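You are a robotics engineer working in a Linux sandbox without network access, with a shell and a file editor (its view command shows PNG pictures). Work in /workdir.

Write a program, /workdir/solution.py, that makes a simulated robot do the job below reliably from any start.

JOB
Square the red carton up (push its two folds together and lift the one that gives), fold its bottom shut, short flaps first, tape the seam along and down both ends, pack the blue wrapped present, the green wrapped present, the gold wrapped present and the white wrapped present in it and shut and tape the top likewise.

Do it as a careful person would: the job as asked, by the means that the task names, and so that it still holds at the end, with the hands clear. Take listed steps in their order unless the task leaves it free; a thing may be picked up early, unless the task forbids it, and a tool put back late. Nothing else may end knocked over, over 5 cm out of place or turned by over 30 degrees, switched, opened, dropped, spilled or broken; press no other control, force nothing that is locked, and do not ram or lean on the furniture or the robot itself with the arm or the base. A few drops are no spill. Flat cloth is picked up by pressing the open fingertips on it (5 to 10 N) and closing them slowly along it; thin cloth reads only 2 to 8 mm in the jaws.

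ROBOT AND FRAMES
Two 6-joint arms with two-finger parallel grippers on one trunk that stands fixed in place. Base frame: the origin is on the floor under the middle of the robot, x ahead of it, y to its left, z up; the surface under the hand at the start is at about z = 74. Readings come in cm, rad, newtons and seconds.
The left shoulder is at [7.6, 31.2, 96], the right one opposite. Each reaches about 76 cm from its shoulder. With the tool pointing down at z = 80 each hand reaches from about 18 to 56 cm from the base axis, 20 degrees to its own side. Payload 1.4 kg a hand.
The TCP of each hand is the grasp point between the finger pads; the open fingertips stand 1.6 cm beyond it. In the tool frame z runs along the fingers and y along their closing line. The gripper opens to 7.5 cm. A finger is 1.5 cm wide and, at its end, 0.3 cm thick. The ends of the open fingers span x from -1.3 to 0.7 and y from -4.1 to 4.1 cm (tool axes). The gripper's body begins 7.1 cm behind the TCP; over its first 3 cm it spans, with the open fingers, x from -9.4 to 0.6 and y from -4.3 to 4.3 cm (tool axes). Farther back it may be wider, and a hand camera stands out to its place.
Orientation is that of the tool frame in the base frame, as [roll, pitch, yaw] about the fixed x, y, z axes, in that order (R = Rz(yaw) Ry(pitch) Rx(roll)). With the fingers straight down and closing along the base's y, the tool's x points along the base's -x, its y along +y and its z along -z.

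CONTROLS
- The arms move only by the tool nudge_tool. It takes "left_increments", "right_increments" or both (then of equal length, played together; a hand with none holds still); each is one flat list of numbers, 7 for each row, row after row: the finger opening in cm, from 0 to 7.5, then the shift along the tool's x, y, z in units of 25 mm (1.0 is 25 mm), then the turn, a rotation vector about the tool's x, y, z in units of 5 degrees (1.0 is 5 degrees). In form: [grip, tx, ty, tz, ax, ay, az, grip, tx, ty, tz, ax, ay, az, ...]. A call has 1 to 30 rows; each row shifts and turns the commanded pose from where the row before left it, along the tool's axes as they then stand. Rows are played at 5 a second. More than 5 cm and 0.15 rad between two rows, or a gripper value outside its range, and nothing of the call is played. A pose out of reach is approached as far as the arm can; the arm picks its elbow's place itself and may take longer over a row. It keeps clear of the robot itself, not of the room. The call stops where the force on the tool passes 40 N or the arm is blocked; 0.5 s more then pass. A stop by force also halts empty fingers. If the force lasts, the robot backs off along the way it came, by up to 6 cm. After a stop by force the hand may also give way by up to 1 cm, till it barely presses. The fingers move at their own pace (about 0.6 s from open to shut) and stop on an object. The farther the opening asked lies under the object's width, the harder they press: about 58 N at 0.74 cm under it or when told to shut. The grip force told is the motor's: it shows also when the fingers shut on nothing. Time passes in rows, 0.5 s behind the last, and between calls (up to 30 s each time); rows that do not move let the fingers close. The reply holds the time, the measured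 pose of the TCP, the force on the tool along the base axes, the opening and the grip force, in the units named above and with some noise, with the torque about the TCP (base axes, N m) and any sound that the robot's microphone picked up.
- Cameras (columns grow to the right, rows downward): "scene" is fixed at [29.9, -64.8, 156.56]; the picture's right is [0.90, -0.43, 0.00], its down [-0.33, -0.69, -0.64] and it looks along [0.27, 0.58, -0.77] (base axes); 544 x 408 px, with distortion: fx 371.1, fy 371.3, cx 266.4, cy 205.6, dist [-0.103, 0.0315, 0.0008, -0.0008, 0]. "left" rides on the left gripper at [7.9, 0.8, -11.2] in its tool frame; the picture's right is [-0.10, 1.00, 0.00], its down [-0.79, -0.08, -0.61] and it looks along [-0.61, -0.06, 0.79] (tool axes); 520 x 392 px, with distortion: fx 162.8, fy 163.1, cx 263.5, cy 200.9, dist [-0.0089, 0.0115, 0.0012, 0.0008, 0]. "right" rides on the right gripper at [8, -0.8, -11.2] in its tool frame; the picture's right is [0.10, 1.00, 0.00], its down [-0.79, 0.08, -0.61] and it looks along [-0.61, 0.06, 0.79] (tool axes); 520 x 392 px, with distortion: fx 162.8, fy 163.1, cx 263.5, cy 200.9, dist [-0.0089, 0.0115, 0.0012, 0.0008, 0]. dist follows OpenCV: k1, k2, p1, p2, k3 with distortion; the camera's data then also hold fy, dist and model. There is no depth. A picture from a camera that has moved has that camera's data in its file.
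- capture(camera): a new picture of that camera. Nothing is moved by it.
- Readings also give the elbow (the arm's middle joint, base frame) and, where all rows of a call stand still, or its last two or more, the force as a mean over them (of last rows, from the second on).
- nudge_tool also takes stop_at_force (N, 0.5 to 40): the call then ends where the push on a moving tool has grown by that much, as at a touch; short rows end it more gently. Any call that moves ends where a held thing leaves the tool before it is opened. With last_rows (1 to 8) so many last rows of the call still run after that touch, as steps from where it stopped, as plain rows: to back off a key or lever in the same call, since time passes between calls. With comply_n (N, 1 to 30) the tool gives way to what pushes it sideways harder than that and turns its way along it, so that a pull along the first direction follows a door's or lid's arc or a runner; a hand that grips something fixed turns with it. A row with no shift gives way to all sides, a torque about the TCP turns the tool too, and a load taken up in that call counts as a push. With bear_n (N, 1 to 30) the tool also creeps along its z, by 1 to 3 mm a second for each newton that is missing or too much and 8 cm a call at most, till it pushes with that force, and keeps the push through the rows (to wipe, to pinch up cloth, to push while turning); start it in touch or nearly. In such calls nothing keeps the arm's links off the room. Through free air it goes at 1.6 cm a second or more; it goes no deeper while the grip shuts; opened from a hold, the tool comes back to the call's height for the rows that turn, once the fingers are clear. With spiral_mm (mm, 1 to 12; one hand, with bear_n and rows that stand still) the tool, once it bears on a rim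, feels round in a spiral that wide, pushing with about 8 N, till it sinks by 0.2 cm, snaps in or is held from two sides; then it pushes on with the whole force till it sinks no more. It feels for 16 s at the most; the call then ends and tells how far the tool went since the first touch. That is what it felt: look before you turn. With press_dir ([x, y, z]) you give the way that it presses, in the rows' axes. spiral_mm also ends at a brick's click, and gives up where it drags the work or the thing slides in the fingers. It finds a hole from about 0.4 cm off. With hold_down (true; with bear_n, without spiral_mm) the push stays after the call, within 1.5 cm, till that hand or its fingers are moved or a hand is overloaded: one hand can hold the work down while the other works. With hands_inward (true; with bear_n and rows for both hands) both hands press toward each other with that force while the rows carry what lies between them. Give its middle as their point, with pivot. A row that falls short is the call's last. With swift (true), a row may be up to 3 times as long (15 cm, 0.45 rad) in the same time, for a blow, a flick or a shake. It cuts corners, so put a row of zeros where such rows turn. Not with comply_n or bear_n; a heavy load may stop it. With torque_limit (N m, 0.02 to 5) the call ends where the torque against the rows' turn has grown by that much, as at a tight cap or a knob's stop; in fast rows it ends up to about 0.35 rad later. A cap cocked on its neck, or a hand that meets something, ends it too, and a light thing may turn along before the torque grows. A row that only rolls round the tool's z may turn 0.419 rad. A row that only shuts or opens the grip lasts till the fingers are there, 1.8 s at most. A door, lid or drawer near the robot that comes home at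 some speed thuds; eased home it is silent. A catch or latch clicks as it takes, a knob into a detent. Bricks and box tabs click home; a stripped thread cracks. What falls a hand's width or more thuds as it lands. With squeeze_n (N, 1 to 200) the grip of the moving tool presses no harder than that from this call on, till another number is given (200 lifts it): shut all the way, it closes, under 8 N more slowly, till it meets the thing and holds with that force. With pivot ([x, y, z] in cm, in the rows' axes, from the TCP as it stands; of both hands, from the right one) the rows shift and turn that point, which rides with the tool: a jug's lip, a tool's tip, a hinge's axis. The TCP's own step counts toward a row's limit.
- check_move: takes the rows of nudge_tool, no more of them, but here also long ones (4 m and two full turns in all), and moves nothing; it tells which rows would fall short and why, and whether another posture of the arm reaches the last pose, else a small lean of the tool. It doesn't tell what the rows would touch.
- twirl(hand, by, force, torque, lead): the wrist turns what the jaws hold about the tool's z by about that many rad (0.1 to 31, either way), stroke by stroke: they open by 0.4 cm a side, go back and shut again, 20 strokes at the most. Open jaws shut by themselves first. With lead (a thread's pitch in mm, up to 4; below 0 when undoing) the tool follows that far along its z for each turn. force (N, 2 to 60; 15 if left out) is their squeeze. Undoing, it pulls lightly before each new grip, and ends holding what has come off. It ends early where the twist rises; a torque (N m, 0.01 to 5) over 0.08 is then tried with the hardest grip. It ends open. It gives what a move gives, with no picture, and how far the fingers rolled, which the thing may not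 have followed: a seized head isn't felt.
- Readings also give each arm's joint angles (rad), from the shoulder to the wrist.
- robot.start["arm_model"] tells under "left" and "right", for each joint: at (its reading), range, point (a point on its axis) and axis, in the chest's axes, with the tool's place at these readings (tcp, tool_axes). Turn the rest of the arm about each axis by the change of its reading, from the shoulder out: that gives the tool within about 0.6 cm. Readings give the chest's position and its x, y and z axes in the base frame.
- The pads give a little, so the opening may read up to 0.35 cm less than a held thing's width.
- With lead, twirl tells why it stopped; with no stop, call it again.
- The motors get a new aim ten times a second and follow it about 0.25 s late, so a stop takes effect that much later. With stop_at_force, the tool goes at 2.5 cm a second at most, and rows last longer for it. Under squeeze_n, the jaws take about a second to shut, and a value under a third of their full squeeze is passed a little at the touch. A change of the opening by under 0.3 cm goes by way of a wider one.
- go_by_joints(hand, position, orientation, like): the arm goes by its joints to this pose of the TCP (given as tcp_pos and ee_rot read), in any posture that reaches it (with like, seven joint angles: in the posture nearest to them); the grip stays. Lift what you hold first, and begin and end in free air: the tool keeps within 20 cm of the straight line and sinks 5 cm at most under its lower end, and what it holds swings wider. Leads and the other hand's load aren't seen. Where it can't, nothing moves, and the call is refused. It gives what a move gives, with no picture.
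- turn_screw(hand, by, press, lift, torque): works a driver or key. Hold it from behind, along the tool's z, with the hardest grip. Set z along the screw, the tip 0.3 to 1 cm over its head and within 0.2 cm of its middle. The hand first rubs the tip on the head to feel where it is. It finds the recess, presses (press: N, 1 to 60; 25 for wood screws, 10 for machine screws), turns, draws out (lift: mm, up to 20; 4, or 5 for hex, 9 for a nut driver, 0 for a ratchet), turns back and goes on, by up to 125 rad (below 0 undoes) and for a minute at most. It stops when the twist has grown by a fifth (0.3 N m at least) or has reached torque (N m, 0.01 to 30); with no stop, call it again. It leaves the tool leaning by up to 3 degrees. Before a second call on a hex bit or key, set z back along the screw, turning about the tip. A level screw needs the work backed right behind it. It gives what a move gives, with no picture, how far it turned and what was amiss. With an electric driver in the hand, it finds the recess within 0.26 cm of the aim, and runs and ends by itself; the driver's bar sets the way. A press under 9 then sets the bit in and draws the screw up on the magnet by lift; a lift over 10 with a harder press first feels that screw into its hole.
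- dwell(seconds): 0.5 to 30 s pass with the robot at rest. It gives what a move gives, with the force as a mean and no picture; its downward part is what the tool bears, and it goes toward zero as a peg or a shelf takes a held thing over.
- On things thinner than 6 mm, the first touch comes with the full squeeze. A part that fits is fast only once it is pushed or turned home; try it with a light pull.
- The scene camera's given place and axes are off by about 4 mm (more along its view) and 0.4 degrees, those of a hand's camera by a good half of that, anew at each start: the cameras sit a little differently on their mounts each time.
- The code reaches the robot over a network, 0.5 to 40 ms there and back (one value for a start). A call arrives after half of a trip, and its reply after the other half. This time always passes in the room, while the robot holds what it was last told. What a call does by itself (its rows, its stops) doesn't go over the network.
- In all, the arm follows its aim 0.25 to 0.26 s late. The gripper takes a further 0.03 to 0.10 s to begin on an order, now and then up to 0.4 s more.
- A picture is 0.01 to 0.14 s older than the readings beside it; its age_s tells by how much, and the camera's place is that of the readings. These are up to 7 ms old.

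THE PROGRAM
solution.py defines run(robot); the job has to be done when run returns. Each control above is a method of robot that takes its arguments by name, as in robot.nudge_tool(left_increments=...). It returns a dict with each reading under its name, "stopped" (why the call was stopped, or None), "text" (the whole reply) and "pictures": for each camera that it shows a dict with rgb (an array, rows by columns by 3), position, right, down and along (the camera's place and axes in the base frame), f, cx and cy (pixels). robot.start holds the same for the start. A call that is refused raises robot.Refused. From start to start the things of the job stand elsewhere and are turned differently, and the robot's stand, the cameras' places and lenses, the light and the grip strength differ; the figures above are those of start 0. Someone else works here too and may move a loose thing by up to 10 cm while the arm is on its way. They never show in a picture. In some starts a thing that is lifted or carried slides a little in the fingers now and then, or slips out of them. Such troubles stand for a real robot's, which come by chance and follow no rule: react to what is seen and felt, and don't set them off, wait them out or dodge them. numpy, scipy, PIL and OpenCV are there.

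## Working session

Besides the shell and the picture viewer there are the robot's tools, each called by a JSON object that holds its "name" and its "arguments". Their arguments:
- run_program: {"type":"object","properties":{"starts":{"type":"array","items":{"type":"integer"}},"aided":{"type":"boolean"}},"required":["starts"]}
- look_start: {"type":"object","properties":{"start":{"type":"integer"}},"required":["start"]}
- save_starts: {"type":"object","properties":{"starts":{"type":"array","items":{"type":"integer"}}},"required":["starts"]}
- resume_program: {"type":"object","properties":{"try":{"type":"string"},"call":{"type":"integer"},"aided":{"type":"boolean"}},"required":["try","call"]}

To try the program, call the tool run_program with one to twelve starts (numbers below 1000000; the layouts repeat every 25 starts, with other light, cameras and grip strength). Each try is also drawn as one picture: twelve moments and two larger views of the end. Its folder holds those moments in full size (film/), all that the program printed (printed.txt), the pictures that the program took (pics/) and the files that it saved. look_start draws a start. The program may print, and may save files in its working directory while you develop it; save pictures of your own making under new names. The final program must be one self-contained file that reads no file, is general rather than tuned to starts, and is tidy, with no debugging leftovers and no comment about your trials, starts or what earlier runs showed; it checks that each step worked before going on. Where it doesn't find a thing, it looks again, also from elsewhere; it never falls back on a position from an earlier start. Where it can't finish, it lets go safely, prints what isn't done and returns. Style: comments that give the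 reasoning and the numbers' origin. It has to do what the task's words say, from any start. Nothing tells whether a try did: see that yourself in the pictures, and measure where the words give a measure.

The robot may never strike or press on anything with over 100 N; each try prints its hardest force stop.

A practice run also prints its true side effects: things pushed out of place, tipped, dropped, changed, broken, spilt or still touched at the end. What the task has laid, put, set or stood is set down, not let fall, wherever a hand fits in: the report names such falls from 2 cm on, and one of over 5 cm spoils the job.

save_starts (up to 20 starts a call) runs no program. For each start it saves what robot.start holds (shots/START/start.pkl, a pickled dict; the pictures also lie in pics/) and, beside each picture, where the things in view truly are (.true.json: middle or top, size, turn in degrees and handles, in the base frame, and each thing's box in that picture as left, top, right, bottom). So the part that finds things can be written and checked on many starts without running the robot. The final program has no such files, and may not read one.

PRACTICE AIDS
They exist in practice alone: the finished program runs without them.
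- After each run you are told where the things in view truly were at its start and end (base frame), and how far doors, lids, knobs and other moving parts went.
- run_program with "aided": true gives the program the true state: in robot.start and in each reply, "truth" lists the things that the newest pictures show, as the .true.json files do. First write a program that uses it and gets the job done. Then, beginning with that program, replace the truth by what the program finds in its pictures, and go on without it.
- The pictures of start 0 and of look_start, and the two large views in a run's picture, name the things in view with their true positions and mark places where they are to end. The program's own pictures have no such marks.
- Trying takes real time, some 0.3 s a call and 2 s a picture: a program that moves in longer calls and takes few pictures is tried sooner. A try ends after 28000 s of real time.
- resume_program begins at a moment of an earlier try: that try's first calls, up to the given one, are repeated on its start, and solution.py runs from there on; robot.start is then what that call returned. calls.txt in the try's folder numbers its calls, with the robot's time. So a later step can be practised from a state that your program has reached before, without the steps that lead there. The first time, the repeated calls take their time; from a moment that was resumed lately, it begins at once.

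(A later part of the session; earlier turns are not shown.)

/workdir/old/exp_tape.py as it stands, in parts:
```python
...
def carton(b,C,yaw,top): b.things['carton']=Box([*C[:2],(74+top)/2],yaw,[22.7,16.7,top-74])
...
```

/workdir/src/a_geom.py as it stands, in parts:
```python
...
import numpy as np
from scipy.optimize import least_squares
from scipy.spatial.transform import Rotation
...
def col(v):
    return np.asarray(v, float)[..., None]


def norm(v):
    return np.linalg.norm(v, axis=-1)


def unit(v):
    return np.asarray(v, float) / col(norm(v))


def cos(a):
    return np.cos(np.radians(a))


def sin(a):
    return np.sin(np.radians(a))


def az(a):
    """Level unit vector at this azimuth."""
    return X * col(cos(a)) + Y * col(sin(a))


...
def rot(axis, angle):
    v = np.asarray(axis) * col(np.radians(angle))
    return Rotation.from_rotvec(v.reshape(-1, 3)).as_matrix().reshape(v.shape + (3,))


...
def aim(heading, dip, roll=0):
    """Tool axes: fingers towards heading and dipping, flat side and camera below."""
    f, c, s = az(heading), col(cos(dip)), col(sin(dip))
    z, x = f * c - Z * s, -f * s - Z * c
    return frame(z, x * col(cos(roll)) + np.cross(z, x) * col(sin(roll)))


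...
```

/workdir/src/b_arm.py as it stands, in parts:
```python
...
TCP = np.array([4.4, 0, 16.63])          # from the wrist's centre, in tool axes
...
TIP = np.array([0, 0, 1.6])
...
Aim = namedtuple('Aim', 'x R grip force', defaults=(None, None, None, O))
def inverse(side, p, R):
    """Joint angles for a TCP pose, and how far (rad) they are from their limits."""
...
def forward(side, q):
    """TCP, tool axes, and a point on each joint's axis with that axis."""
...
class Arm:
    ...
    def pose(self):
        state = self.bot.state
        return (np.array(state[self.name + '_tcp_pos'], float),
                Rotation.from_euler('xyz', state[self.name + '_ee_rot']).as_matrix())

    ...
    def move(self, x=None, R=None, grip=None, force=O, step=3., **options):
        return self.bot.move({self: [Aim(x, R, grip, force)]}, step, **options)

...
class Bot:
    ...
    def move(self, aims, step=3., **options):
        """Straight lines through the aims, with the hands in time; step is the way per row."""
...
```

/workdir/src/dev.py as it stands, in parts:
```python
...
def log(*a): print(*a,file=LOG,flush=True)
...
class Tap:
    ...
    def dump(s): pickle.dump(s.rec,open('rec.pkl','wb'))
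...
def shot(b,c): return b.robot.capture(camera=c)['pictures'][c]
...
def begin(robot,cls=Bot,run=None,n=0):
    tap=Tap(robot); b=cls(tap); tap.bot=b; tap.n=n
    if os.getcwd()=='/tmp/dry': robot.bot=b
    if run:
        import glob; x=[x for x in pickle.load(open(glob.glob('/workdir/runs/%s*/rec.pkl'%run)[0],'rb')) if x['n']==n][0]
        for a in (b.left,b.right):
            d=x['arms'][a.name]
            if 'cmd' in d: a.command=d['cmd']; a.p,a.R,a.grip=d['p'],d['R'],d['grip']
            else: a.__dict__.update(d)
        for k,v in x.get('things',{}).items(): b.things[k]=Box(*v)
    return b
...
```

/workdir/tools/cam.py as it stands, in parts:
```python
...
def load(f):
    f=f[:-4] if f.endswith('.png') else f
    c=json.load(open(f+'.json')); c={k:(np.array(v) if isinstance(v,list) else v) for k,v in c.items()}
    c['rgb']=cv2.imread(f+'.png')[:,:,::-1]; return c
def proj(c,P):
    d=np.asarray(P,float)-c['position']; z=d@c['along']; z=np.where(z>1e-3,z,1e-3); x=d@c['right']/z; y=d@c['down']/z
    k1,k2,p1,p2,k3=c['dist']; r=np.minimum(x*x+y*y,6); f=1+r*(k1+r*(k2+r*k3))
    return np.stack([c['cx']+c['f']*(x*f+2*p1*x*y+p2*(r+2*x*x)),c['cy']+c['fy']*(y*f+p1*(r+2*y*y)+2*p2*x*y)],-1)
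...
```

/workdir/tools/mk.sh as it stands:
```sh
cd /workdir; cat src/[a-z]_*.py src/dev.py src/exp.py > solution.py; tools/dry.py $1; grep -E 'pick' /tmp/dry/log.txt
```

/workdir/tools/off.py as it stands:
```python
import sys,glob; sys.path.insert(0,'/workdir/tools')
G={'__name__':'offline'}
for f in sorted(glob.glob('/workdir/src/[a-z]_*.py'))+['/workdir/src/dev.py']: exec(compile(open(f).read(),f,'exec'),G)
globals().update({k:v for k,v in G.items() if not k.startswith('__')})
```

View /workdir/view/a.jpg

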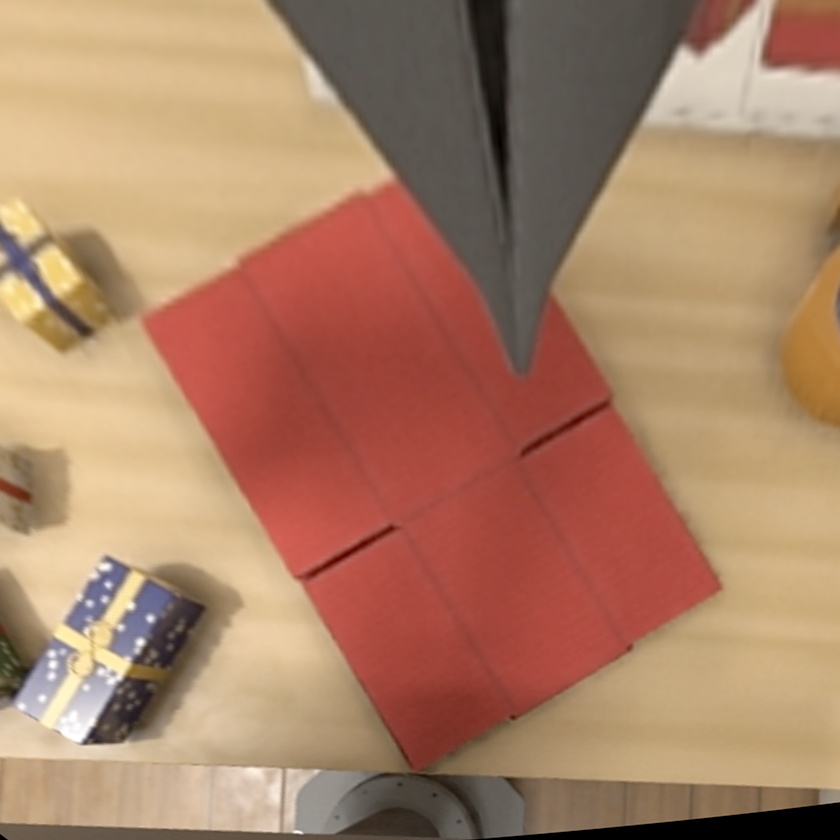

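```bash
cd /workdir; cat > src/c_see.py <<'E'


# ---------------------------------------------------------------- seeing

class View:
    """A picture without its lens distortion, and the camera that took it."""

    def __init__(self, picture, pivot=None):
        self.focal = np.array([picture['f'], picture.get('fy', picture['f'])])
        self.middle = np.array([picture['cx'], picture['cy']])
        K = np.array([[self.focal[0], 0, self.middle[0]], [0, self.focal[1], self.middle[1]], [0, 0, 1]])
        dist = np.array(picture.get('dist', np.zeros(5)), float)
        rgb = np.ascontiguousarray(picture['rgb'])
        self.rgb = cv2.undistort(rgb, K, dist).astype(np.float32)
        self.open = cv2.undistort(np.full(rgb.shape[:2], 255, np.uint8), K, dist) == 255
        self.place = np.array(picture['position'], float)
        self.axes = np.column_stack([picture[k] for k in ('right', 'down', 'along')])
        # A hand's camera is off its reading by a shift and a turn about the TCP, the fixed one by much less.
        self.pivot = self.place if pivot is None else pivot
        self.doubt = np.repeat([.4, .4] if pivot is None else [.5, 3.], 3)
        self.error = np.zeros(6)
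        # Colours as log ratios to green, which shade does not change.
        logs = np.log(cv2.GaussianBlur(self.rgb, (0, 0), .7) + 2)
        self.red, self.blue, self.light = logs[..., 0] - logs[..., 1], logs[..., 2] - logs[..., 1], np.exp(logs.max(-1))

    def camera(self, error=None):
        error = self.error if error is None else error
        turn = rot(error[3:], 1)
        return self.pivot + error[:3] + turn @ (self.place - self.pivot), turn @ self.axes

    def project(self, points, error=None):
        place, axes = self.camera(error)
        local = (points - place) @ axes
        return self.middle + self.focal * local[..., :2] / np.maximum(local[..., 2:], 1e-3)

    def rays(self, pixels):
        flat = (pixels - self.middle) / self.focal
        return np.concatenate([flat, np.ones_like(flat[..., :1])], -1) @ self.camera()[1].T

    def on_level(self, pixels, z):
        place, rays = self.camera()[0], self.rays(pixels)
        return place + rays * (z - place[2]) / np.minimum(rays[..., 2:], -1e-3)

    def read(self, image, pixels):
        """The image at these pixels; zero outside."""
        u, v = np.moveaxis(np.clip(pixels + 1.5, 0, np.array(image.shape[1::-1]) + 1).astype(int), -1, 0)
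        return np.pad(image, [(1, 1)] * 2 + [(0, 0)] * (image.ndim - 2))[v, u]

    def cover(self, centres, radii):
        """Leaves out what these balls may hide."""
        place = self.camera()[0]
        small = np.moveaxis(np.mgrid[:self.open.shape[0]:4, :self.open.shape[1]:4][::-1], 0, -1) + 1.5
        way = norm(centres - place)
        hidden = (unit(self.rays(small)) @ (centres - place).T > np.sqrt(np.maximum(way ** 2 - radii ** 2, 0))).any(-1)
        self.open &= ~np.kron(hidden, np.ones((4, 4), bool))[:self.open.shape[0], :self.open.shape[1]]

    def grey(self):
        """The dark grey of the grippers."""
        return (abs(self.red) < .3) & (abs(self.blue) < .27) & (self.light < 125)

    def border(self, mask):
        """Points on the border of a mask, set onto the steepest change of colour, with their outward normals."""
        v, u = np.nonzero(mask & ~shrink(mask, 1) & shrink(self.open, 3))
        soft = cv2.GaussianBlur(mask.astype(np.float32), (0, 0), 1.8)
        normals = -unit(np.stack([np.gradient(soft, axis=a)[v, u] for a in (1, 0)], -1) + 1e-9)
        steps = np.arange(-2, 4.1, .5)
        line = np.stack([u, v], -1)[:, None] + normals[:, None] * col(steps)
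        colours = np.stack([map_coordinates(self.rgb[..., c], line.T[::-1], order=1, mode='nearest').T for c in range(3)], -1)
        change = norm(np.diff(colours, axis=1)) ** 3 + 1e-9
        return line[:, 0] + normals * col(change @ (steps[:-1] + 2.25) / change.sum(1)), normals


def shrink(mask, by):
    return cv2.erode(mask.astype(np.uint8), np.ones((2 * by + 1,) * 2), borderValue=0) > 0


def grow(mask, by):
    return cv2.dilate(mask.astype(np.uint8), np.ones((2 * by + 1,) * 2)) > 0


def hits(solid, origin, rays):
    """Which rays meet a solid: boxes given as centres, axes and half sizes."""
    centres, axes, half = solid
    start, way = np.einsum('bi,bij->bj', origin - centres, axes), np.einsum('ni,bij->nbj', rays, axes) + 1e-12
    near, far = (-start - np.sign(way) * half) / way, (-start + np.sign(way) * half) / way
    return (np.maximum(near.max(-1), 0) < far.min(-1)).any(-1)


def edge_marks(solid, spacing):
    """Marks along the boxes' edges: which box, where in it (-1 to 1), and along which of its axes."""
    marks = []
    for box, half in enumerate(solid[2]):
        for axis in np.nonzero(half > .5)[0]:
            count = int(2 * half[axis] / spacing) + 1
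            marks += [(box, *np.roll([(2 * k + 1) / count - 1, a, b], axis), axis)
                      for k in range(count) for a in (-1, 1) for b in (-1, 1)]
    marks = np.array(marks)
    return marks[:, 0].astype(int), marks[:, 1:4], marks[:, 4].astype(int)


def marked(solid, box, where):
    return solid[0][box] + np.einsum('nij,nj->ni', solid[1][box], where * solid[2][box])


def outline(view, solid, marks):
    """The marks that lie on the solid's outline in open parts of the picture, with their outward normals."""
    box, where, axis = marks
    points, place = marked(solid, box, where), view.camera()[0]
    pixels = view.project(points)
    seen = np.nonzero(view.read(view.open, pixels))[0]
    along = view.project(points + .05 * solid[1][box, :, axis])[seen] - pixels[seen]
    normals = unit(along[:, ::-1] * [1, -1] + 1e-12)
    sides = [hits(solid, place, view.rays(pixels[seen] + s * normals)) for s in (-.4, .4)]
    edge = sides[0] != sides[1]
    return seen[edge], (normals * col(2. * sides[0] - 1))[edge]


def fit(shape, guess, doubt, views, borders, spacing=1.2, reach=14):
    """Fits the outline of shape(numbers), and the cameras' errors, to borders in the pictures.

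    Returns the numbers and, for each view, the share of the outline that has found a border.
    """
    guess, doubt = np.array(guess, float), np.array(doubt, float)
    free = np.nonzero(doubt)[0]
    numbers, marks = guess.copy(), edge_marks(shape(guess), spacing)
    spread = np.concatenate([doubt[free]] + [view.doubt for view in views])
    before = np.concatenate([guess[free]] + [view.error for view in views])
    # A border that runs across the outline counts as 40 pixels away.
    trees = [cKDTree(np.c_[points, 28 * normals]) for points, normals in borders]
    for scale in np.r_[np.geomspace(reach, 1.5, 9), 1.5, 1.5]:
        solid = shape(numbers)
        varied = [shape(numbers + .02 * np.eye(len(guess))[k]) for k in free]
        now = np.concatenate([numbers[free]] + [view.error for view in views])
        rows, misses, shares = [np.diag(1 / spread)], [(before - now) / spread], []
        for k, (view, (points, _), tree) in enumerate(zip(views, borders, trees)):
            on, normals = outline(view, solid, marks)
            shares.append((0, len(on)))
            if len(on) == 0 or len(points) == 0:
                continue
            box, where = marks[0][on], marks[1][on]
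            spots = marked(solid, box, where)
            pixels = view.project(spots)
            gap = points[tree.query(np.c_[pixels, 28 * normals])[1]] - pixels
            moved = np.tile(pixels, (len(now), 1, 1))
            for j, other in enumerate(varied):
                moved[j] = view.project(marked(other, box, where))
            for j in range(6):
                moved[len(free) + 6 * k + j] = view.project(spots, view.error + .02 * np.eye(6)[j])
            # Neighbouring marks err alike, so each counts as good to only three times the scale.
            weight = 1 / (1 + (norm(gap) / (1.5 * scale)) ** 2) / (2 * scale ** .5)
            rows.append(((moved - pixels) * normals).sum(-1).T / .02 * col(weight))
            misses.append((gap * normals).sum(-1) * weight)
            shares[-1] = (norm(gap) < 2.5).sum(), len(on)
        step = np.linalg.lstsq(np.vstack(rows), np.concatenate(misses), rcond=None)[0]
        numbers[free] += step[:len(free)]
        for view, change in zip(views, step[len(free):].reshape(-1, 6)):
            view.error = view.error + change
    return numbers, np.array(shares)


# ---------------------------------------------------------------- the carton
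# Inner half length and width, half heights of the long and the short walls, flap and board, as on the carton.
LONG, SHORT, WALLS, FLAP, BOARD = 11., 8., (5.05, 4.7), 8., .35
STANDING, ON_LONG_WALL, ON_SHORT_WALL = np.eye(3), rot(X, -90), rot(Y, 90)


def carton_solid(numbers, stance, table):
    """The twelve boards. numbers: x, y, yaw, the angle between the walls, four upper and four lower flaps.

    The walls and flaps go round from the long one at -y by way of the short one at +x.
    """
    corners = col([-1, 1, 1, -1]) * LONG * X + col([-1, -1, 1, 1]) * SHORT * az(numbers[3])
    along = unit(np.roll(corners, -1, 0) - corners)
    out, length, height = np.cross(along, Z), np.tile([LONG, SHORT], 2), np.tile(WALLS, 2)
    middle = corners + along * col(length) + out * BOARD / 2
    centres, ups = [middle], [np.tile(Z, (4, 1))]
    for end, angles in ((Z, numbers[4:8]), (-Z, numbers[8:12])):
        ups.append(end * col(cos(angles)) - out * col(sin(angles)))
        centres.append(middle + end * col(height) + ups[-1] * FLAP / 2)
    ups, along = np.vstack(ups), np.tile(along, (3, 1))
    turn = rot(Z, numbers[2]) @ stance
    centres, axes = np.vstack(centres) @ turn.T, turn @ np.stack([along, np.cross(ups, along), ups], -1)
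    half = np.c_[np.r_[length, length - .25, length - .25], [BOARD / 2] * 12, np.r_[height, [FLAP / 2] * 8]]
    lowest = (centres[:, 2] - (abs(axes[:, 2]) * half).sum(-1)).min()
    return centres + [numbers[0], numbers[1], table - lowest], axes, half
E
sed -i 's/^from scipy.optimize import least_squares/from scipy.ndimage import map_coordinates\nfrom scipy.spatial import cKDTree/' src/a_geom.py
cat > tools/vis.py <<'E'
import sys; sys.path.insert(0,'/workdir/tools')
from off import *; import off,json,glob,pickle,os
def pic(f):
    f=f[:-4] if f.endswith('.png') else f
    c=json.load(open(f+'.json')); c['rgb']=cv2.imread(f+'.png')[:,:,::-1]; return c
def recs(run): return {x['n']:x for x in pickle.load(open(glob.glob('/workdir/runs/%s*/rec.pkl'%run)[0],'rb'))}
def tpose(x,h): return np.array(x[h+'_tcp_pos']),Rotation.from_euler('xyz',x[h+'_ee_rot']).as_matrix()
def draw(v,solid,spacing=.6,border=None):
    im=v.rgb[:,:,::-1].astype(np.uint8).copy(); im[~v.open]=im[~v.open]//2+np.array([60,0,0],np.uint8)
    if border is not None:
        for p in border[0].round().astype(int): cv2.circle(im,tuple(map(int,p)),0,(255,255,0))
    for s in (solid if isinstance(solid,list) else [solid]):
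        m=edge_marks(s,spacing); on,_=outline(v,s,m)
        for p in v.project(marked(s,m[0][on],m[1][on])): cv2.circle(im,(int(p[0]+.5),int(p[1]+.5)),1,(0,255,0),-1)
    return im
def mont(ims,cols,sc=1,out='/workdir/view/a.jpg'):
    ims=[cv2.resize(i,None,fx=sc,fy=sc,interpolation=cv2.INTER_AREA if sc<1 else cv2.INTER_CUBIC) for i in ims]
    H=max(i.shape[0] for i in ims);W=max(i.shape[1] for i in ims); ims=[cv2.copyMakeBorder(i,0,H-i.shape[0],0,W-i.shape[1],0) for i in ims]
    while len(ims)%cols: ims.append(ims[0]*0)
    cv2.imwrite(out,np.vstack([np.hstack(ims[i:i+cols]) for i in range(0,len(ims),cols)]),[1,90])
E
cat > /tmp/t1.py <<'E'
import sys; sys.path.insert(0,'/workdir/tools')
from vis import *; import time
ims=[]; out=[]
for run in ('042_start5','042_start12'):
    R=recs(run); t=[t for n in (2,3,4) for t in R[n]['truth'] if t['name']=='red carton'][0]; C=np.array(t['centre'])+8*az(t['yaw']); g=[C[0],C[1],t['yaw'],178]+[0]*8
    g[3]=2; 
    for st in (rot(X,90),):
      sh=lambda n:carton_solid(n,st,74)
    for f in sorted(glob.glob('/workdir/runs/%s/pics/*.png'%run)):
        n,h=os.path.basename(f)[:-4].split('_'); n=int(n)
        if n==0 or n>55: continue
        v=View(pic(f),None if h=='scene' else tpose(R[n],h)[0]); v.doubt*=3; v.open&=~grow(v.grey(),1); bd=v.border(v.red>.75); t0=time.time()
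        _,s=fit(sh,g,[0]*12,[v],[bd]); 
        q=inverse(1 if h=='left' else -1,*tpose(R[n],h))[0] if h!='scene' else None
        print(n,h,s[0],v.error,'tool',tpose(R[n],h)[1].T@v.error[3:] if h!='scene' else '',q,'%.2f'%(time.time()-t0)); ims.append(draw(v,sh(g)))
        if h!='scene': out.append((run,h,q,v.error,s[0]))
pickle.dump(out,open('/tmp/err.pkl','wb'))
mont(ims[:20],5,.7)
E
python3 /tmp/t1.py
```

```text
2 scene [130 166] [ 0.27 -0.03  0.04  0.03 -0.52 -0.02] tool  None 0.11
3 left [160 182] [-0.09 -0.27 -0.02 -1.2  -0.77 -0.27] tool [ 1.21 -0.77  0.23] [0.32 0.17 1.41 1.52 1.58 0.31] 0.11
4 right [155 170] [ 0.44 -0.04 -0.29  0.51 -0.71 -0.07] tool [-0.5  -0.71  0.08] [0.2  0.14 1.46 1.52 1.57 0.2 ] 0.08
6 right [ 99 103] [-0.03 -0.19  0.13  0.36 -0.78  0.05] tool [-0.77 -0.36  0.15] [-0.13  0.09  2.14  0.26  1.45  0.64] 0.09
9 right [78 85] [ 0.34 -0.    0.37  0.68 -0.31  0.47] tool [-0.49 -0.67 -0.29] [ 0.17  0.7   1.03  1.14  1.58 -0.41] 0.10
11 right [67 73] [ 1.14  0.18 -0.07  0.57  1.27  0.82] tool [-1.35  0.66 -0.6 ] [ 0.4   0.36  1.84  0.42  2.03 -0.08] 0.09
14 right [75 76] [ 0.21  0.03 -0.12  0.28 -0.27 -0.1 ] tool [ 0.18 -0.36 -0.02] [-0.46  0.55  1.33  1.29  0.75 -1.64] 0.10
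17 right [106 114] [ 0.06  0.07  0.25  0.09 -0.14  0.39] tool [-0.24 -0.   -0.35] [0.01 0.67 0.93 1.32 1.65 0.77] 0.12
20 right [71 72] [ 0.35 -0.18  0.07  0.25 -0.41 -0.03] tool [ 0.   -0.47  0.12] [ 0.21  0.87  0.91  1.13  1.68 -0.32] 0.09
22 right [83 85] [ 0.16 -0.26  0.05  0.59 -0.7  -0.03] tool [ 0.91 -0.14 -0.01] [ 0.21  0.61  1.2   1.3   1.51 -1.9 ] 0.10
24 right [62 68] [ 0.38  0.27 -0.24  0.08 -0.09 -0.04] tool [-0.04 -0.12  0.01] [-0.36  0.6   1.56  0.66  0.76 -0.49] 0.08
27 right [84 85] [-0.57 -0.06 -0.23  0.24 -0.37 -0.42] tool [-0.17 -0.37  0.46] [-0.71  0.14  1.37  1.51  1.45 -0.7 ] 0.09
29 right [ 98 102] [-0.09  0.11 -0.09  0.12 -0.59  0.12] tool [-0.14 -0.59 -0.1 ] [-0.71  0.14  1.37  1.51  1.45 -0.71] 0.08
32 right [64 70] [ 0.22 -0.09 -0.05  0.17 -0.5  -0.06] tool [-0.16 -0.5   0.09] [-0.71  0.14  1.36  1.51  1.45 -0.7 ] 0.08
36 left [78 80] [ 0.34 -0.12 -0.35  0.56 -0.15 -1.08] tool [0.2  0.66 1.01] [ 0.93  0.48  2.05 -0.42  1.86  1.17] 0.08
38 left [78 81] [-0.18  0.1  -0.5   0.22 -0.38 -0.62] tool [0.2  0.01 0.73] [0.81 0.92 0.98 0.47 1.65 0.98] 0.09
41 left [92 96] [-0.13 -0.1  -0.31 -0.06 -0.28 -1.32] tool [ 0.9  -0.5   0.87] [ 0.81  0.65  1.64 -0.15  1.34 -0.47] 0.09
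43 left [76 79] [-0.14 -0.19 -0.14  0.42 -0.52 -0.74] tool [ 0.39 -0.1   0.91] [ 1.    0.67  1.64 -0.21  1.93  0.49] 0.08
45 left [79 85] [-0.11 -0.13  0.11  0.61 -0.39 -0.97] tool [0.21 0.28 1.16] [0.83 0.65 1.34 0.31 1.53 0.22] 0.08
48 left [81 85] [-0.03 -0.19 -0.33  0.3  -0.47 -0.96] tool [ 0.26 -0.47  0.98] [ 1.12  0.66  1.58 -0.04  1.91 -0.51] 0.09
50 left [90 98] [ 0.24  0.43 -0.33  0.15 -0.52 -0.8 ] tool [-0.01 -0.53  0.82] [-0.17 -0.13  1.63  1.48  1.55 -0.17] 0.11
53 left [101 106] [ 0.01 -0.07 -0.12  0.67 -0.38 -0.99] tool [0.26 0.38 1.17] [ 0.77  1.21  0.94  0.21  1.38 -0.19] 0.10
55 left [90 96] [-0.21 -0.22 -0.22 -0.13 -0.21 -1.49] tool [ 0.99 -0.22  1.11] [ 0.77  1.23  0.91  0.22  1.37 -0.2 ] 0.10
2 scene [112 119] [-0.09 -0.42  0.16 -0.36 -0.19  0.13] tool  None 0.13
3 left [130 140] [ 0.09 -0.15  0.03 -0.29 -3.35  0.65] tool [ 0.26 -3.35 -0.64] [0.32 0.17 1.41 1.52 1.58 0.32] 0.11
4 right [178 189] [-0.27 -0.14 -0.27 -0.83 -1.57  1.87] tool [ 0.77 -1.57 -1.89] [0.21 0.14 1.46 1.52 1.57 0.21] 0.10
6 right [95 98] [-0.25 -0.11  0.08 -1.93 -1.06  0.74] tool [ 0.1  -1.45 -1.82] [ 0.27 -0.31  2.49  0.31  1.69  0.96] 0.10
9 right [79 84] [-0.93 -0.37 -0.53 -1.64 -1.32  0.26] tool [ 1.98 -0.26 -0.72] [ 0.47  0.4   1.5   0.99  1.66 -0.13] 0.10
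11 right [67 70] [ 0.13 -0.16 -0.16 -1.79 -1.11  1.7 ] tool [ 1.06 -1.31 -2.11] [0.78 0.29 1.9  0.63 2.18 0.32] 0.09
14 right [100 104] [ 0.1   0.04  0.81 -1.87 -1.21  1.27] tool [ 0.32  1.18 -2.25] [-0.3  -0.01  2.04  0.96  0.76 -1.4 ] 0.09
16 right [ 96 108] [-0.69 -0.22 -0.48 -2.79 -1.71  1.56] tool [ 1.16  2.81 -1.99] [ 0.31  0.46  1.46  1.13  1.24 -1.23] 0.10
19 right [76 80] [-0.07  0.11  0.15 -1.88 -2.06  2.19] tool [ 2.   -0.6  -2.87] [ 0.26  0.35  1.36  1.19  1.43 -0.26] 0.09
21 right [69 74] [-0.38  0.1  -0.12 -1.89 -1.35  1.66] tool [ 0.04 -2.19 -1.84] [0.54 0.33 1.8  0.76 2.06 0.97] 0.09
24 right [74 78] [ 0.83 -0.05 -0.16 -1.97 -0.32  2.08] tool [ 1.35  0.99 -2.35] [ 0.35  0.57  1.31  1.08  1.48 -0.28] 0.09
26 right [84 87] [-0.11  0.05  0.52 -1.49 -0.67  1.33] tool [ 0.15  1.3  -1.65] [ 0.02  0.22  1.67  1.09  1.02 -1.25] 0.09
29 right [62 68] [ 0.84  0.01  0.66 -1.87 -1.49  1.92] tool [ 1.51 -1.47 -2.22] [-0.71  0.14  1.36  1.51  1.46 -0.7 ] 0.09
31 right [103 107] [ 0.45 -0.28  0.51 -2.19 -1.86  1.83] tool [ 1.85 -1.85 -2.19] [-0.71  0.14  1.36  1.52  1.46 -0.7 ] 0.10
36 left [79 82] [-0.04  0.1   0.82 -1.63 -1.9   1.27] tool [-2.44 -1.06 -0.88] [ 1.25  0.58  1.97 -0.37  2.13 -0.43] 0.16
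38 left [73 81] [-0.14  0.24  0.82 -2.64 -1.9  -0.39] tool [-1.72 -2.64  0.9 ] [ 0.88  0.5   1.74  0.16  1.33 -0.71] 0.18
41 left [68 68] [-0.98 -0.02 -0.2  -2.53 -2.06  0.57] tool [-2.68 -1.87 -0.55] [ 1.1   0.46  1.61  0.44  1.73 -0.69] 0.09
43 left [76 82] [-1.81  0.75  0.19 -3.63 -3.06  2.15] tool [-1.12 -4.51 -2.37] [1.01 0.58 1.52 0.32 1.84 0.18] 0.09
45 left [75 77] [-0.84  0.41  0.51 -2.74 -1.52  0.47] tool [ 2.14 -1.43 -1.86] [1.   0.51 1.84 0.05 2.05 1.05] 0.09
48 left [62 75] [-0.22  0.67  0.59 -2.39 -1.53 -0.64] tool [ 2.41 -1.49  0.68] [0.65 0.62 1.53 0.31 1.27 0.59] 0.09
50 left [77 79] [-0.51  0.05 -0.62 -1.62 -0.84  0.32] tool [ 1.54 -0.83 -0.61] [-0.17 -0.13  1.63  1.47  1.54 -0.16] 0.10
52 left [68 72] [-0.68 -0.37  0.28 -2.52 -2.06  0.23] tool [-2.04 -2.54  0.27] [ 0.81  1.04  0.96  0.96  1.41 -0.73] 0.10
55 left [68 74] [-0.43 -0.8   0.53 -1.79 -1.95  0.6 ] tool [-2.02 -1.81 -0.11] [ 0.81  1.11  0.96  0.91  1.4  -0.74] 0.09
```

View /workdir/view/a.jpg

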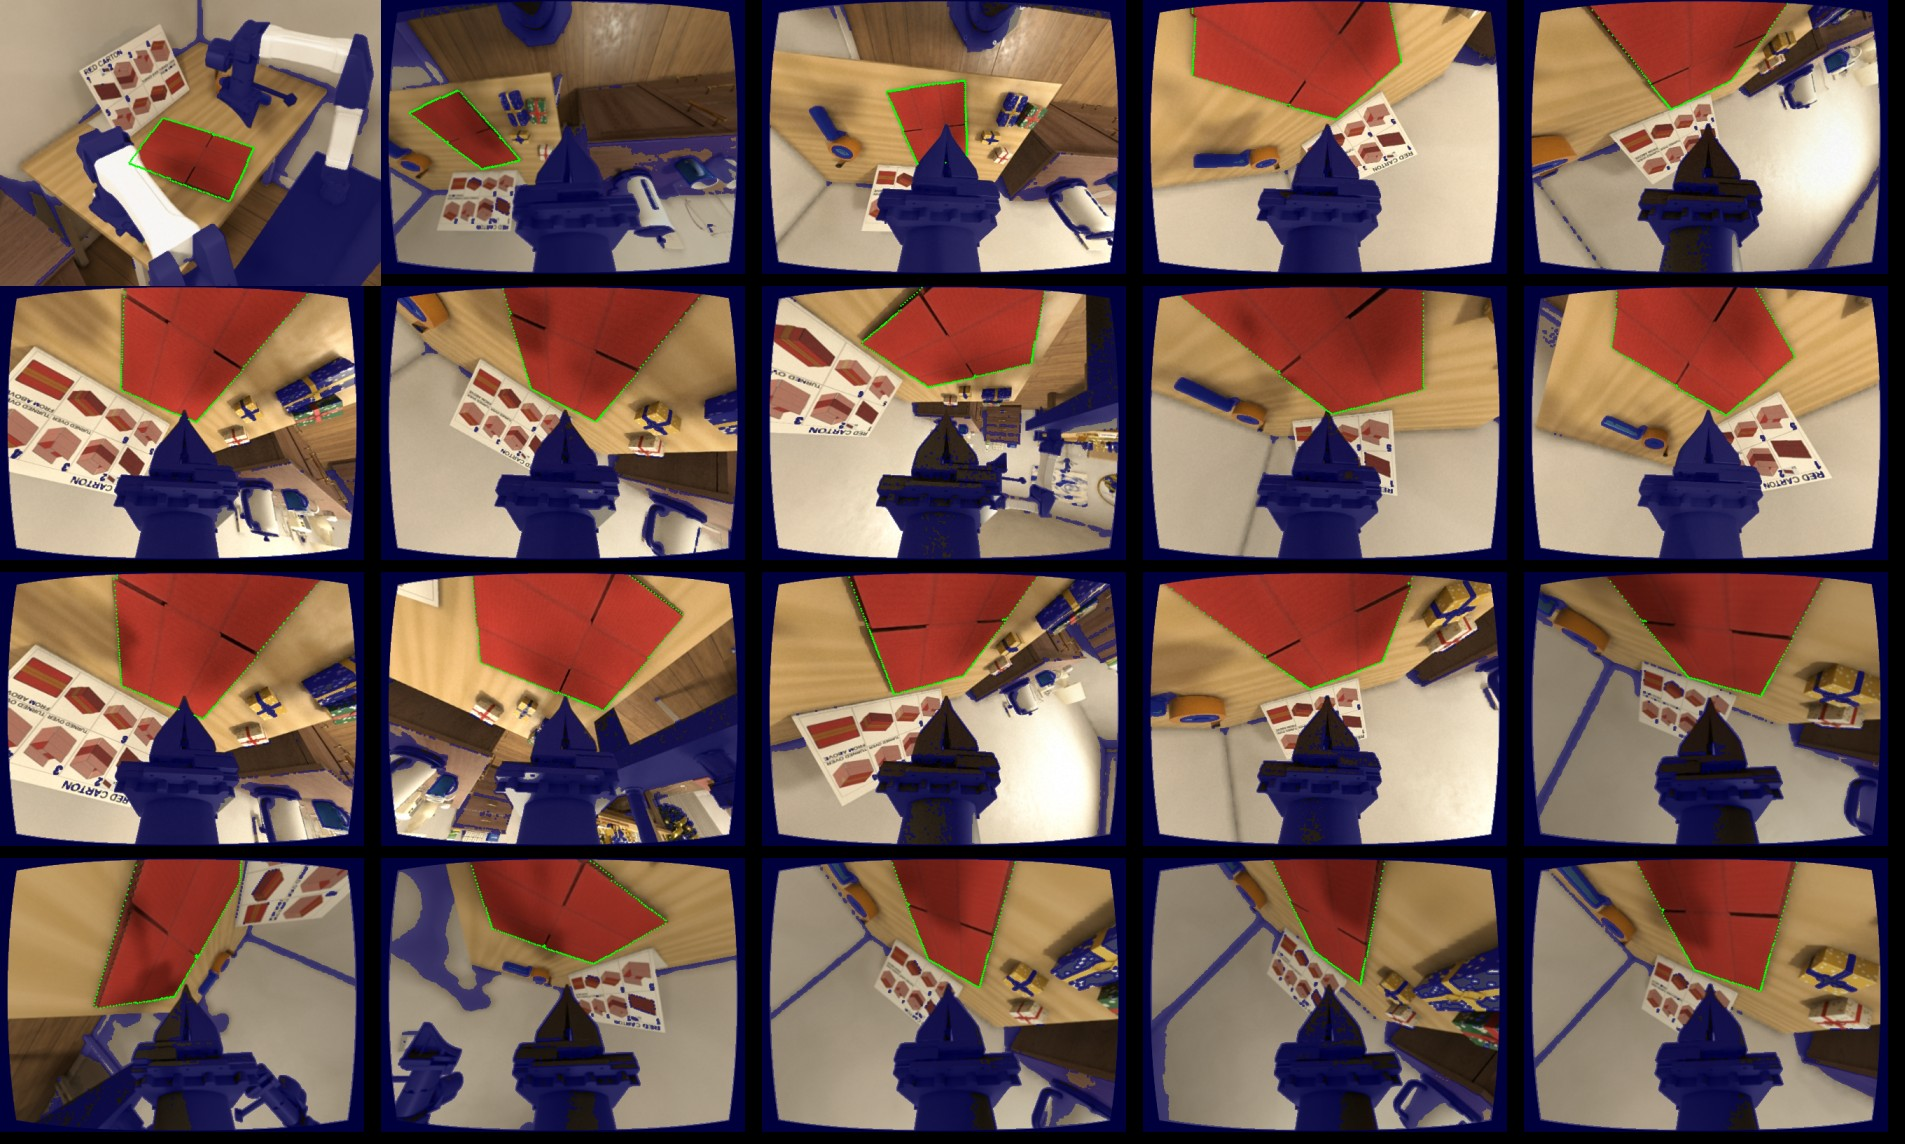

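```bash
cd /workdir; cat > /tmp/t2.py <<'E'
import sys; sys.path.insert(0,'/workdir/tools')
from vis import *; import time
def info(v,solid,bd):
    m=edge_marks(solid,1.2); on,nr=outline(v,solid,m); sp=marked(solid,m[0][on],m[1][on]); px=v.project(sp)
    gap=bd[0][cKDTree(np.c_[bd[0],28*bd[1]]).query(np.c_[px,28*nr])[1]]-px; w=1/(1+(norm(gap)/2.2)**2)/2.4
    J=np.array([((v.project(sp,v.error+.02*np.eye(6)[j])-px)*nr).sum(-1)/.02 for j in range(6)]).T*col(w); return np.linalg.qr(J)[1]
D={}
for run in ('042_start5','042_start12'):
    R=recs(run); t=[t for n in (2,3,4) for t in R[n]['truth'] if t['name']=='red carton'][0]; C=np.array(t['centre'])+8*az(t['yaw']); g=[C[0],C[1],t['yaw'],2]+[0]*8
    sh=lambda n:carton_solid(n,rot(X,90),74)
    for f in sorted(glob.glob('/workdir/runs/%s/pics/*.png'%run)):
        n,h=os.path.basename(f)[:-4].split('_'); n=int(n)
        if n==0 or n>55 or h=='scene': continue
        v=View(pic(f),tpose(R[n],h)[0]); v.doubt*=3; v.open&=~grow(v.grey(),1); bd=v.border(v.red>.75)
        fit(sh,g,[0]*12,[v],[bd]); side=1 if h=='left' else -1
        D.setdefault((run,h),[]).append((side,inverse(side,*tpose(R[n],h))[0],v.error,info(v,sh(g),bd)))
pickle.dump(D,open('/tmp/err.pkl','wb'))
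E
python3 /tmp/t2.py; cat > /tmp/t3.py <<'E'
import sys; sys.path.insert(0,'/workdir/tools')
from vis import *
D=pickle.load(open('/tmp/err.pkl','rb'))
def blocks(side,q):
    p,R,pts,ax=forward(side,q); J=np.vstack([np.cross(ax,p-pts).T*np.pi/180,ax.T]); Z3=np.zeros((3,3))
    return dict(joint=(J,2),jrot=(np.vstack([0*ax.T,ax.T]),2),base=(np.eye(6),[.5]*3+[2]*3),tool=(np.block([[R,Z3],[Z3,R]]),[.3]*3+[1]*3),mount=(np.block([[R,Z3],[Z3,R]]),[.2]*3+[.25]*3),shift=(np.eye(6)[:,:3],.5))
for k,L in D.items():
    print(k,'zero chi2 %.0f'%sum((norm(I@e)**2 for _,_,e,I in L)),'dof',6*len(L))
    for names in (['base'],['tool'],['base','mount'],['base','tool'],['joint'],['joint','mount'],['jrot','mount','shift'],['joint','base','mount']):
        A=np.vstack([I@np.hstack([blocks(s,q)[n][0] for n in names]) for s,q,e,I in L]); y=np.concatenate([I@e for _,_,e,I in L]); b0=blocks(*L[0][:2])
        sp=np.concatenate([np.ones(b0[n][0].shape[1])*b0[n][1] for n in names])
        x=np.linalg.lstsq(np.vstack([A,np.diag(1/sp)]),np.r_[y,0*sp],rcond=None)[0]; print('   ',names,'%.0f'%norm(A@x-y)**2,x)
E
python3 /tmp/t3.py
```

```text
('042_start5', 'left') zero chi2 949 dof 60
    ['base'] 526 [-0.2  -0.21 -0.39  0.28 -0.89 -0.64]
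    ['tool'] 656 [ 0.22 -0.05  0.36 -0.   -0.65  0.67]
    ['base', 'mount'] 454 [-0.28 -0.48 -0.42  0.78 -0.56 -0.58  0.01  0.29 -0.17  0.38 -0.48 -0.03]
    ['base', 'tool'] 448 [-0.26 -0.6  -0.32  1.11 -0.37 -0.5   0.15  0.38 -0.2   0.6  -0.81 -0.  ]
    ['joint'] 412 [ 0.2   0.28  1.31 -2.33 -0.22 -0.97]
    ['joint', 'mount'] 342 [ 0.63  0.52  1.14 -2.53  0.25 -0.65 -0.05  0.44 -0.22  0.51  0.33 -0.04]
    ['jrot', 'mount', 'shift'] 268 [-0.36 -0.57 -0.57 -0.57  0.11 -0.9  -0.43  0.33 -0.36  0.43  0.68  0.01 -0.56 -0.46 -1.13]
    ['joint', 'base', 'mount'] 229 [ 0.15  0.72 -1.26 -1.12 -0.43 -1.92 -0.53  0.04 -1.31  0.73  1.06  1.28 -0.15  0.27 -0.66  0.83  0.03 -0.  ]
('042_start5', 'right') zero chi2 452 dof 72
    ['base'] 219 [ 0.12  0.09  0.17 -0.05 -0.22  0.22]
    ['tool'] 314 [ 0.02  0.14 -0.12  0.09 -0.39 -0.25]
    ['base', 'mount'] 190 [ 0.39  0.03  0.05  0.11  0.23  0.59  0.16  0.05 -0.21  0.23 -0.34  0.32]
    ['base', 'tool'] 185 [ 0.49 -0.06  0.03  0.26  0.45  0.85  0.23  0.15 -0.28  0.47 -0.56  0.51]
    ['joint'] 247 [ 0.11 -0.14 -0.19  0.05 -0.04 -0.17]
    ['joint', 'mount'] 211 [ 0.21 -0.21 -0.03 -0.11  0.19 -0.13  0.15 -0.04 -0.02 -0.29 -0.29  0.  ]
    ['jrot', 'mount', 'shift'] 181 [ 0.61 -0.09 -0.09 -0.09  0.25  0.31  0.13 -0.08 -0.11 -0.14 -0.23  0.    0.18  0.16  0.11]
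    ['joint', 'base', 'mount'] 147 [-0.62  0.07 -0.1  -0.35  0.14  0.52  0.1   0.48  0.17  0.29  0.39  1.27  0.23 -0.01 -0.08  0.18 -0.48  0.01]
('042_start12', 'left') zero chi2 5392 dof 60
    ['base'] 1797 [-1.01 -0.34  0.71 -0.15 -2.23  0.96]
    ['tool'] 1492 [-0.4   0.14 -1.02 -0.05 -1.38 -0.28]
    ['base', 'mount'] 1342 [-0.48 -0.26  0.35 -0.14 -1.19 -0.35 -0.08  0.24 -0.5  -0.18 -1.   -0.86]
    ['base', 'tool'] 1330 [-0.39 -0.37  0.41  0.11 -1.14 -0.74  0.11  0.28 -0.53 -0.12 -1.33 -1.2 ]
    ['joint'] 1495 [-0.35 -2.99  4.54 -4.05 -0.79 -0.12]
    ['joint', 'mount'] 1294 [ 0.13 -1.82  2.29 -1.92 -0.09  0.48  0.09  0.36 -0.26  0.43 -0.94 -0.05]
    ['jrot', 'mount', 'shift'] 1383 [ 0.18 -0.24 -0.24 -0.24  0.44  0.67  0.11  0.38 -0.61  0.38 -1.3  -0.01 -0.18 -0.25  0.36]
    ['joint', 'base', 'mount'] 1101 [ 3.45 -1.61  1.27  0.1   1.14  0.52  1.81  1.48  0.1  -1.68 -0.56  2.36 -0.01  0.32  0.1   0.27 -0.51 -0.05]
('042_start12', 'right') zero chi2 3929 dof 72
    ['base'] 757 [-1.1  -0.43 -0.4  -1.13 -3.17  0.99]
    ['tool'] 1884 [ 0.71 -0.16  0.12  1.   -1.69 -0.65]
    ['base', 'mount'] 675 [-1.14 -0.52 -0.27 -1.34 -3.13  0.57 -0.    0.14  0.14 -0.22 -0.17 -0.43]
    ['base', 'tool'] 672 [-1.14 -0.45 -0.23 -1.5  -3.12  0.34  0.06  0.11  0.17 -0.37 -0.28 -0.63]
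    ['joint'] 1501 [-0.75 -2.62  4.25 -3.2  -0.07 -1.3 ]
    ['joint', 'mount'] 1416 [-0.71 -2.61  4.08 -3.05  0.18 -1.32  0.2   0.03  0.04 -0.24 -0.56 -0.02]
    ['jrot', 'mount', 'shift'] 746 [ 1.81 -0.51 -0.51 -0.51 -0.77  0.12 -0.19  0.17  0.07  0.27 -0.33  0.   -0.41 -1.5  -0.29]
    ['joint', 'base', 'mount'] 495 [-0.44 -0.64  1.7  -1.82 -0.85 -0.65 -0.95 -0.9   0.23 -1.47 -2.11  1.14 -0.09  0.15  0.3  -0.47  0.06 -0.03]
```

```bash
cd /workdir; cat > /tmp/t4.py <<'E'
import sys; sys.path.insert(0,'/workdir/tools')
from vis import *
ims=[]
def tile(v,t,z,half=(8,5),s=14):
    G=np.moveaxis(np.mgrid[-half[1]:half[1]:1/s,-half[0]:half[0]:1/s],0,-1); P=np.array([*t['centre'][:2],z])+G[...,1:]*az(t['yaw'])-G[...,:1]*az(t['yaw']+90)
    uv=v.project(P).astype(np.float32); return cv2.remap(v.rgb,uv[...,0],uv[...,1],cv2.INTER_CUBIC).clip(0,255).astype(np.uint8)[:,:,::-1]
for s in range(40):
    f='/workdir/shots/%d/pics/000_left'%s; T=[t for t in json.load(open(f+'.true.json'))['things'] if t['name']=='wrapped present']
    if len(T)==4 and len(ims)<56: 
        v=View(pic(f)); ims+=[tile(v,t,74+t['size'][2]) for t in T]
mont(ims,8)
for r in ('042_start5','042_start12'):
    print({t['name']:{k:v for k,v in t.items() if k!='name'} for x in recs(r).values() for t in x['truth'] if 'leaflet' in t['name'] or 'gun' in t['name']}, {t['name'] for x in recs(r).values() for t in x['truth'] if 'carton' not in t['name']})
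E
python3 /tmp/t4.py
```

```text
{'blue tape gun': {'centre': [60.1, -67.0, 76.9], 'size': [30.7, 12.5, 5.8], 'yaw': -3.0, 'tilt': 0, 'foot_top_z': [74.0, 79.8], 'handles': [[50.7, -68.2, 76.9]]}, 'carton leaflet': {'centre': [87.4, -36.2, 87.3], 'size': [42.0, 19.3, 26.5], 'yaw': -90.0, 'tilt': 0, 'foot_top_z': [74.0, 100.5]}} {'blue tape gun', 'wrapped present'}
{'blue tape gun': {'centre': [49.2, -49.2, 76.9], 'size': [30.7, 12.5, 5.8], 'yaw': 32.0, 'tilt': 0, 'foot_top_z': [74.0, 79.8], 'handles': [[42.2, -55.7, 76.9]]}, 'carton leaflet': {'centre': [78.2, -27.2, 87.3], 'size': [42.0, 19.3, 26.5], 'yaw': -90.0, 'tilt': 0, 'foot_top_z': [74.0, 100.5]}} {'blue tape gun', 'wrapped present', 'kettle switch'}
```

View /workdir/view/a.jpg

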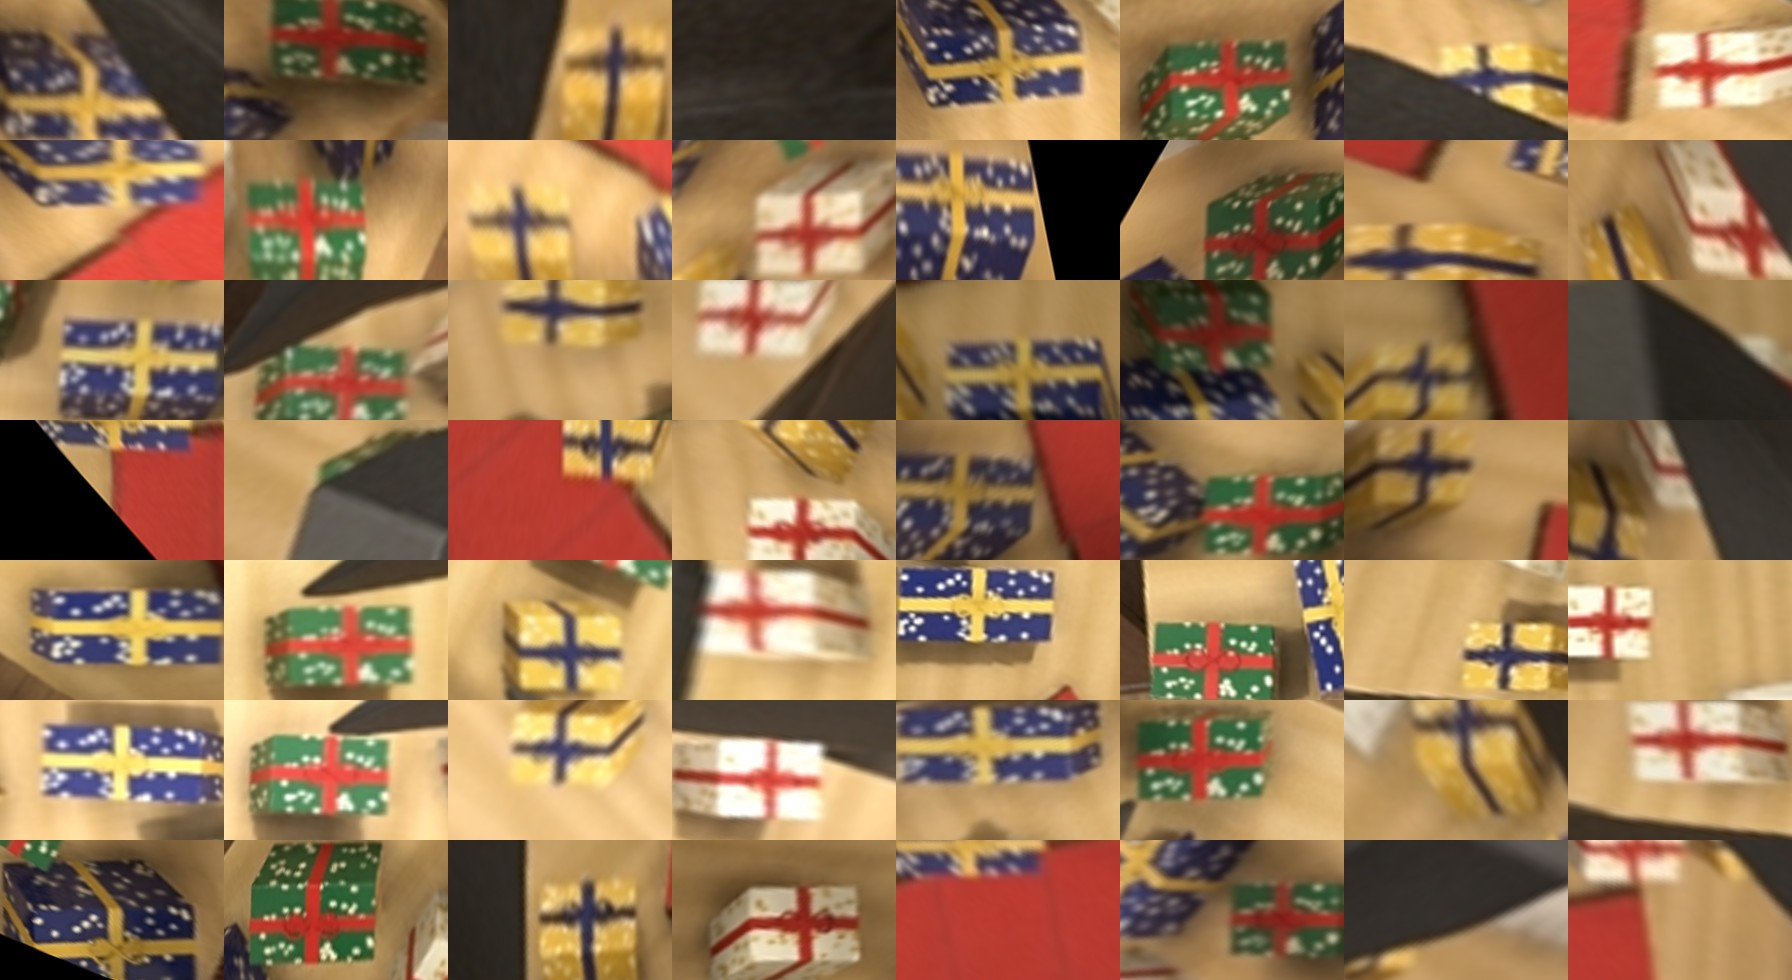

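```bash
cd /workdir; cat > src/exp.py <<'E'
RESUME=(None,0)
def experiment(b):
    A,B=b.right,b.left; A.at=B.at=TIP
    b.move({A:[Aim(np.array([32,-28,108]),aim(0,76),0)],B:[Aim(np.array([32,14,108]),aim(0,76),0)]})
    for c in ('scene','left','right'): shot(b,c)
    b.move({A:[Aim(np.array([40,-50,102]),aim(-5,74),0)],B:[Aim(np.array([41,4,102]),aim(-15,74),0)]})
    for c in ('left','right'): shot(b,c)
E
sh tools/mk.sh 5; python3 - <<'E'
import pickle,numpy as np
for h in ('left','right'):
    P=np.array([pickle.load(open('/workdir/shots/%d/start.pkl'%k,'rb'))[h+'_tcp_pos'] for k in range(40)]); print(h,P.min(0),P.max(0))
E
```

```text
  line 611 b.move({A:[Aim(np.array([32,-28,108]),aim(0,76),0)],B:[Aim(np.array([32,14,108]),aim(0,76),0)]})
 Trouble('the left hand cannot reach [ 32.  14. 110.]')
left [25.55  2.32 94.9 ] [ 38.26  52.75 102.31]
right [ 25.56 -33.62  95.25] [ 37.07  -7.94 102.66]
```

```bash
cd /workdir; python3 - <<'E'
import sys; sys.path.insert(0,'tools')
from off import *
for x,y,z,h,d in [(32,14,106,0,72),(32,14,106,-15,70),(32,16,104,0,74),(32,14,108,-15,66),(30,14,108,-15,68),(41,4,102,-25,68),(41,4,100,-25,70)]:
    R=aim(h,d); print(x,y,z,h,d,inverse(1,np.array([x,y,z])-R@TIP,R))
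for x,y,z,h,d in [(32,-28,106,0,72),(32,-28,108,0,68),(40,-50,102,-15,70)]:
    R=aim(h,d); print(x,y,z,h,d,inverse(-1,np.array([x,y,z])-R@TIP,R))
E
sed -i 's/\[32,-28,108\]),aim(0,76)/[32,-28,106]),aim(0,72)/; s/\[32,14,108\]),aim(0,76)/[32,14,106]),aim(-15,70)/; s/\[40,-50,102\]),aim(-5,74)/[40,-50,102]),aim(-15,70)/; s/\[41,4,102\]),aim(-15,74)/[41,4,100]),aim(-25,68)/' src/exp.py; for k in $(seq 0 24); do sh tools/mk.sh $k; done | sort | uniq -c
```

```text
32 14 106 0 72 (array([0.58, 0.08, 1.35, 1.45, 1.74, 0.55]), np.float64(0.08442295736905536))
32 14 106 -15 70 (array([0.57, 0.02, 1.41, 1.37, 1.68, 0.29]), np.float64(0.16410947129694042))
32 16 104 0 74 (array([0.51, 0.04, 1.47, 1.39, 1.71, 0.49]), np.float64(0.14775677681823507))
32 14 108 -15 66 (array([ 0.59, -0.01,  1.38,  1.38,  1.7 ,  0.3 ]), np.float64(0.1593147346139383))
30 14 108 -15 68 (array([ 0.62, -0.04,  1.39,  1.42,  1.7 ,  0.34]), np.float64(0.11160156039998759))
41 4 102 -25 68 (array([0.65, 0.48, 1.  , 1.28, 1.65, 0.2 ]), np.float64(0.25544399246176797))
41 4 100 -25 70 (array([0.65, 0.5 , 1.05, 1.25, 1.64, 0.2 ]), np.float64(0.2885178905707104))
32 -28 106 0 72 (array([ 0.08, -0.11,  1.54,  1.4 ,  1.6 ,  0.08]), np.float64(0.1320004682149556))
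32 -28 108 0 68 (array([ 0.09, -0.15,  1.5 ,  1.41,  1.6 ,  0.08]), np.float64(0.12285711126232157))
40 -50 102 -15 70 (array([-0.55,  0.33,  1.21,  1.26,  1.47, -0.27]), np.float64(0.2732560139850124))
      9 dry ok sim 4 cpu 0.0
      1 dry ok sim 4 cpu 0.1
      8 dry ok sim 5 cpu 0.0
      7 dry ok sim 5 cpu 0.1
```

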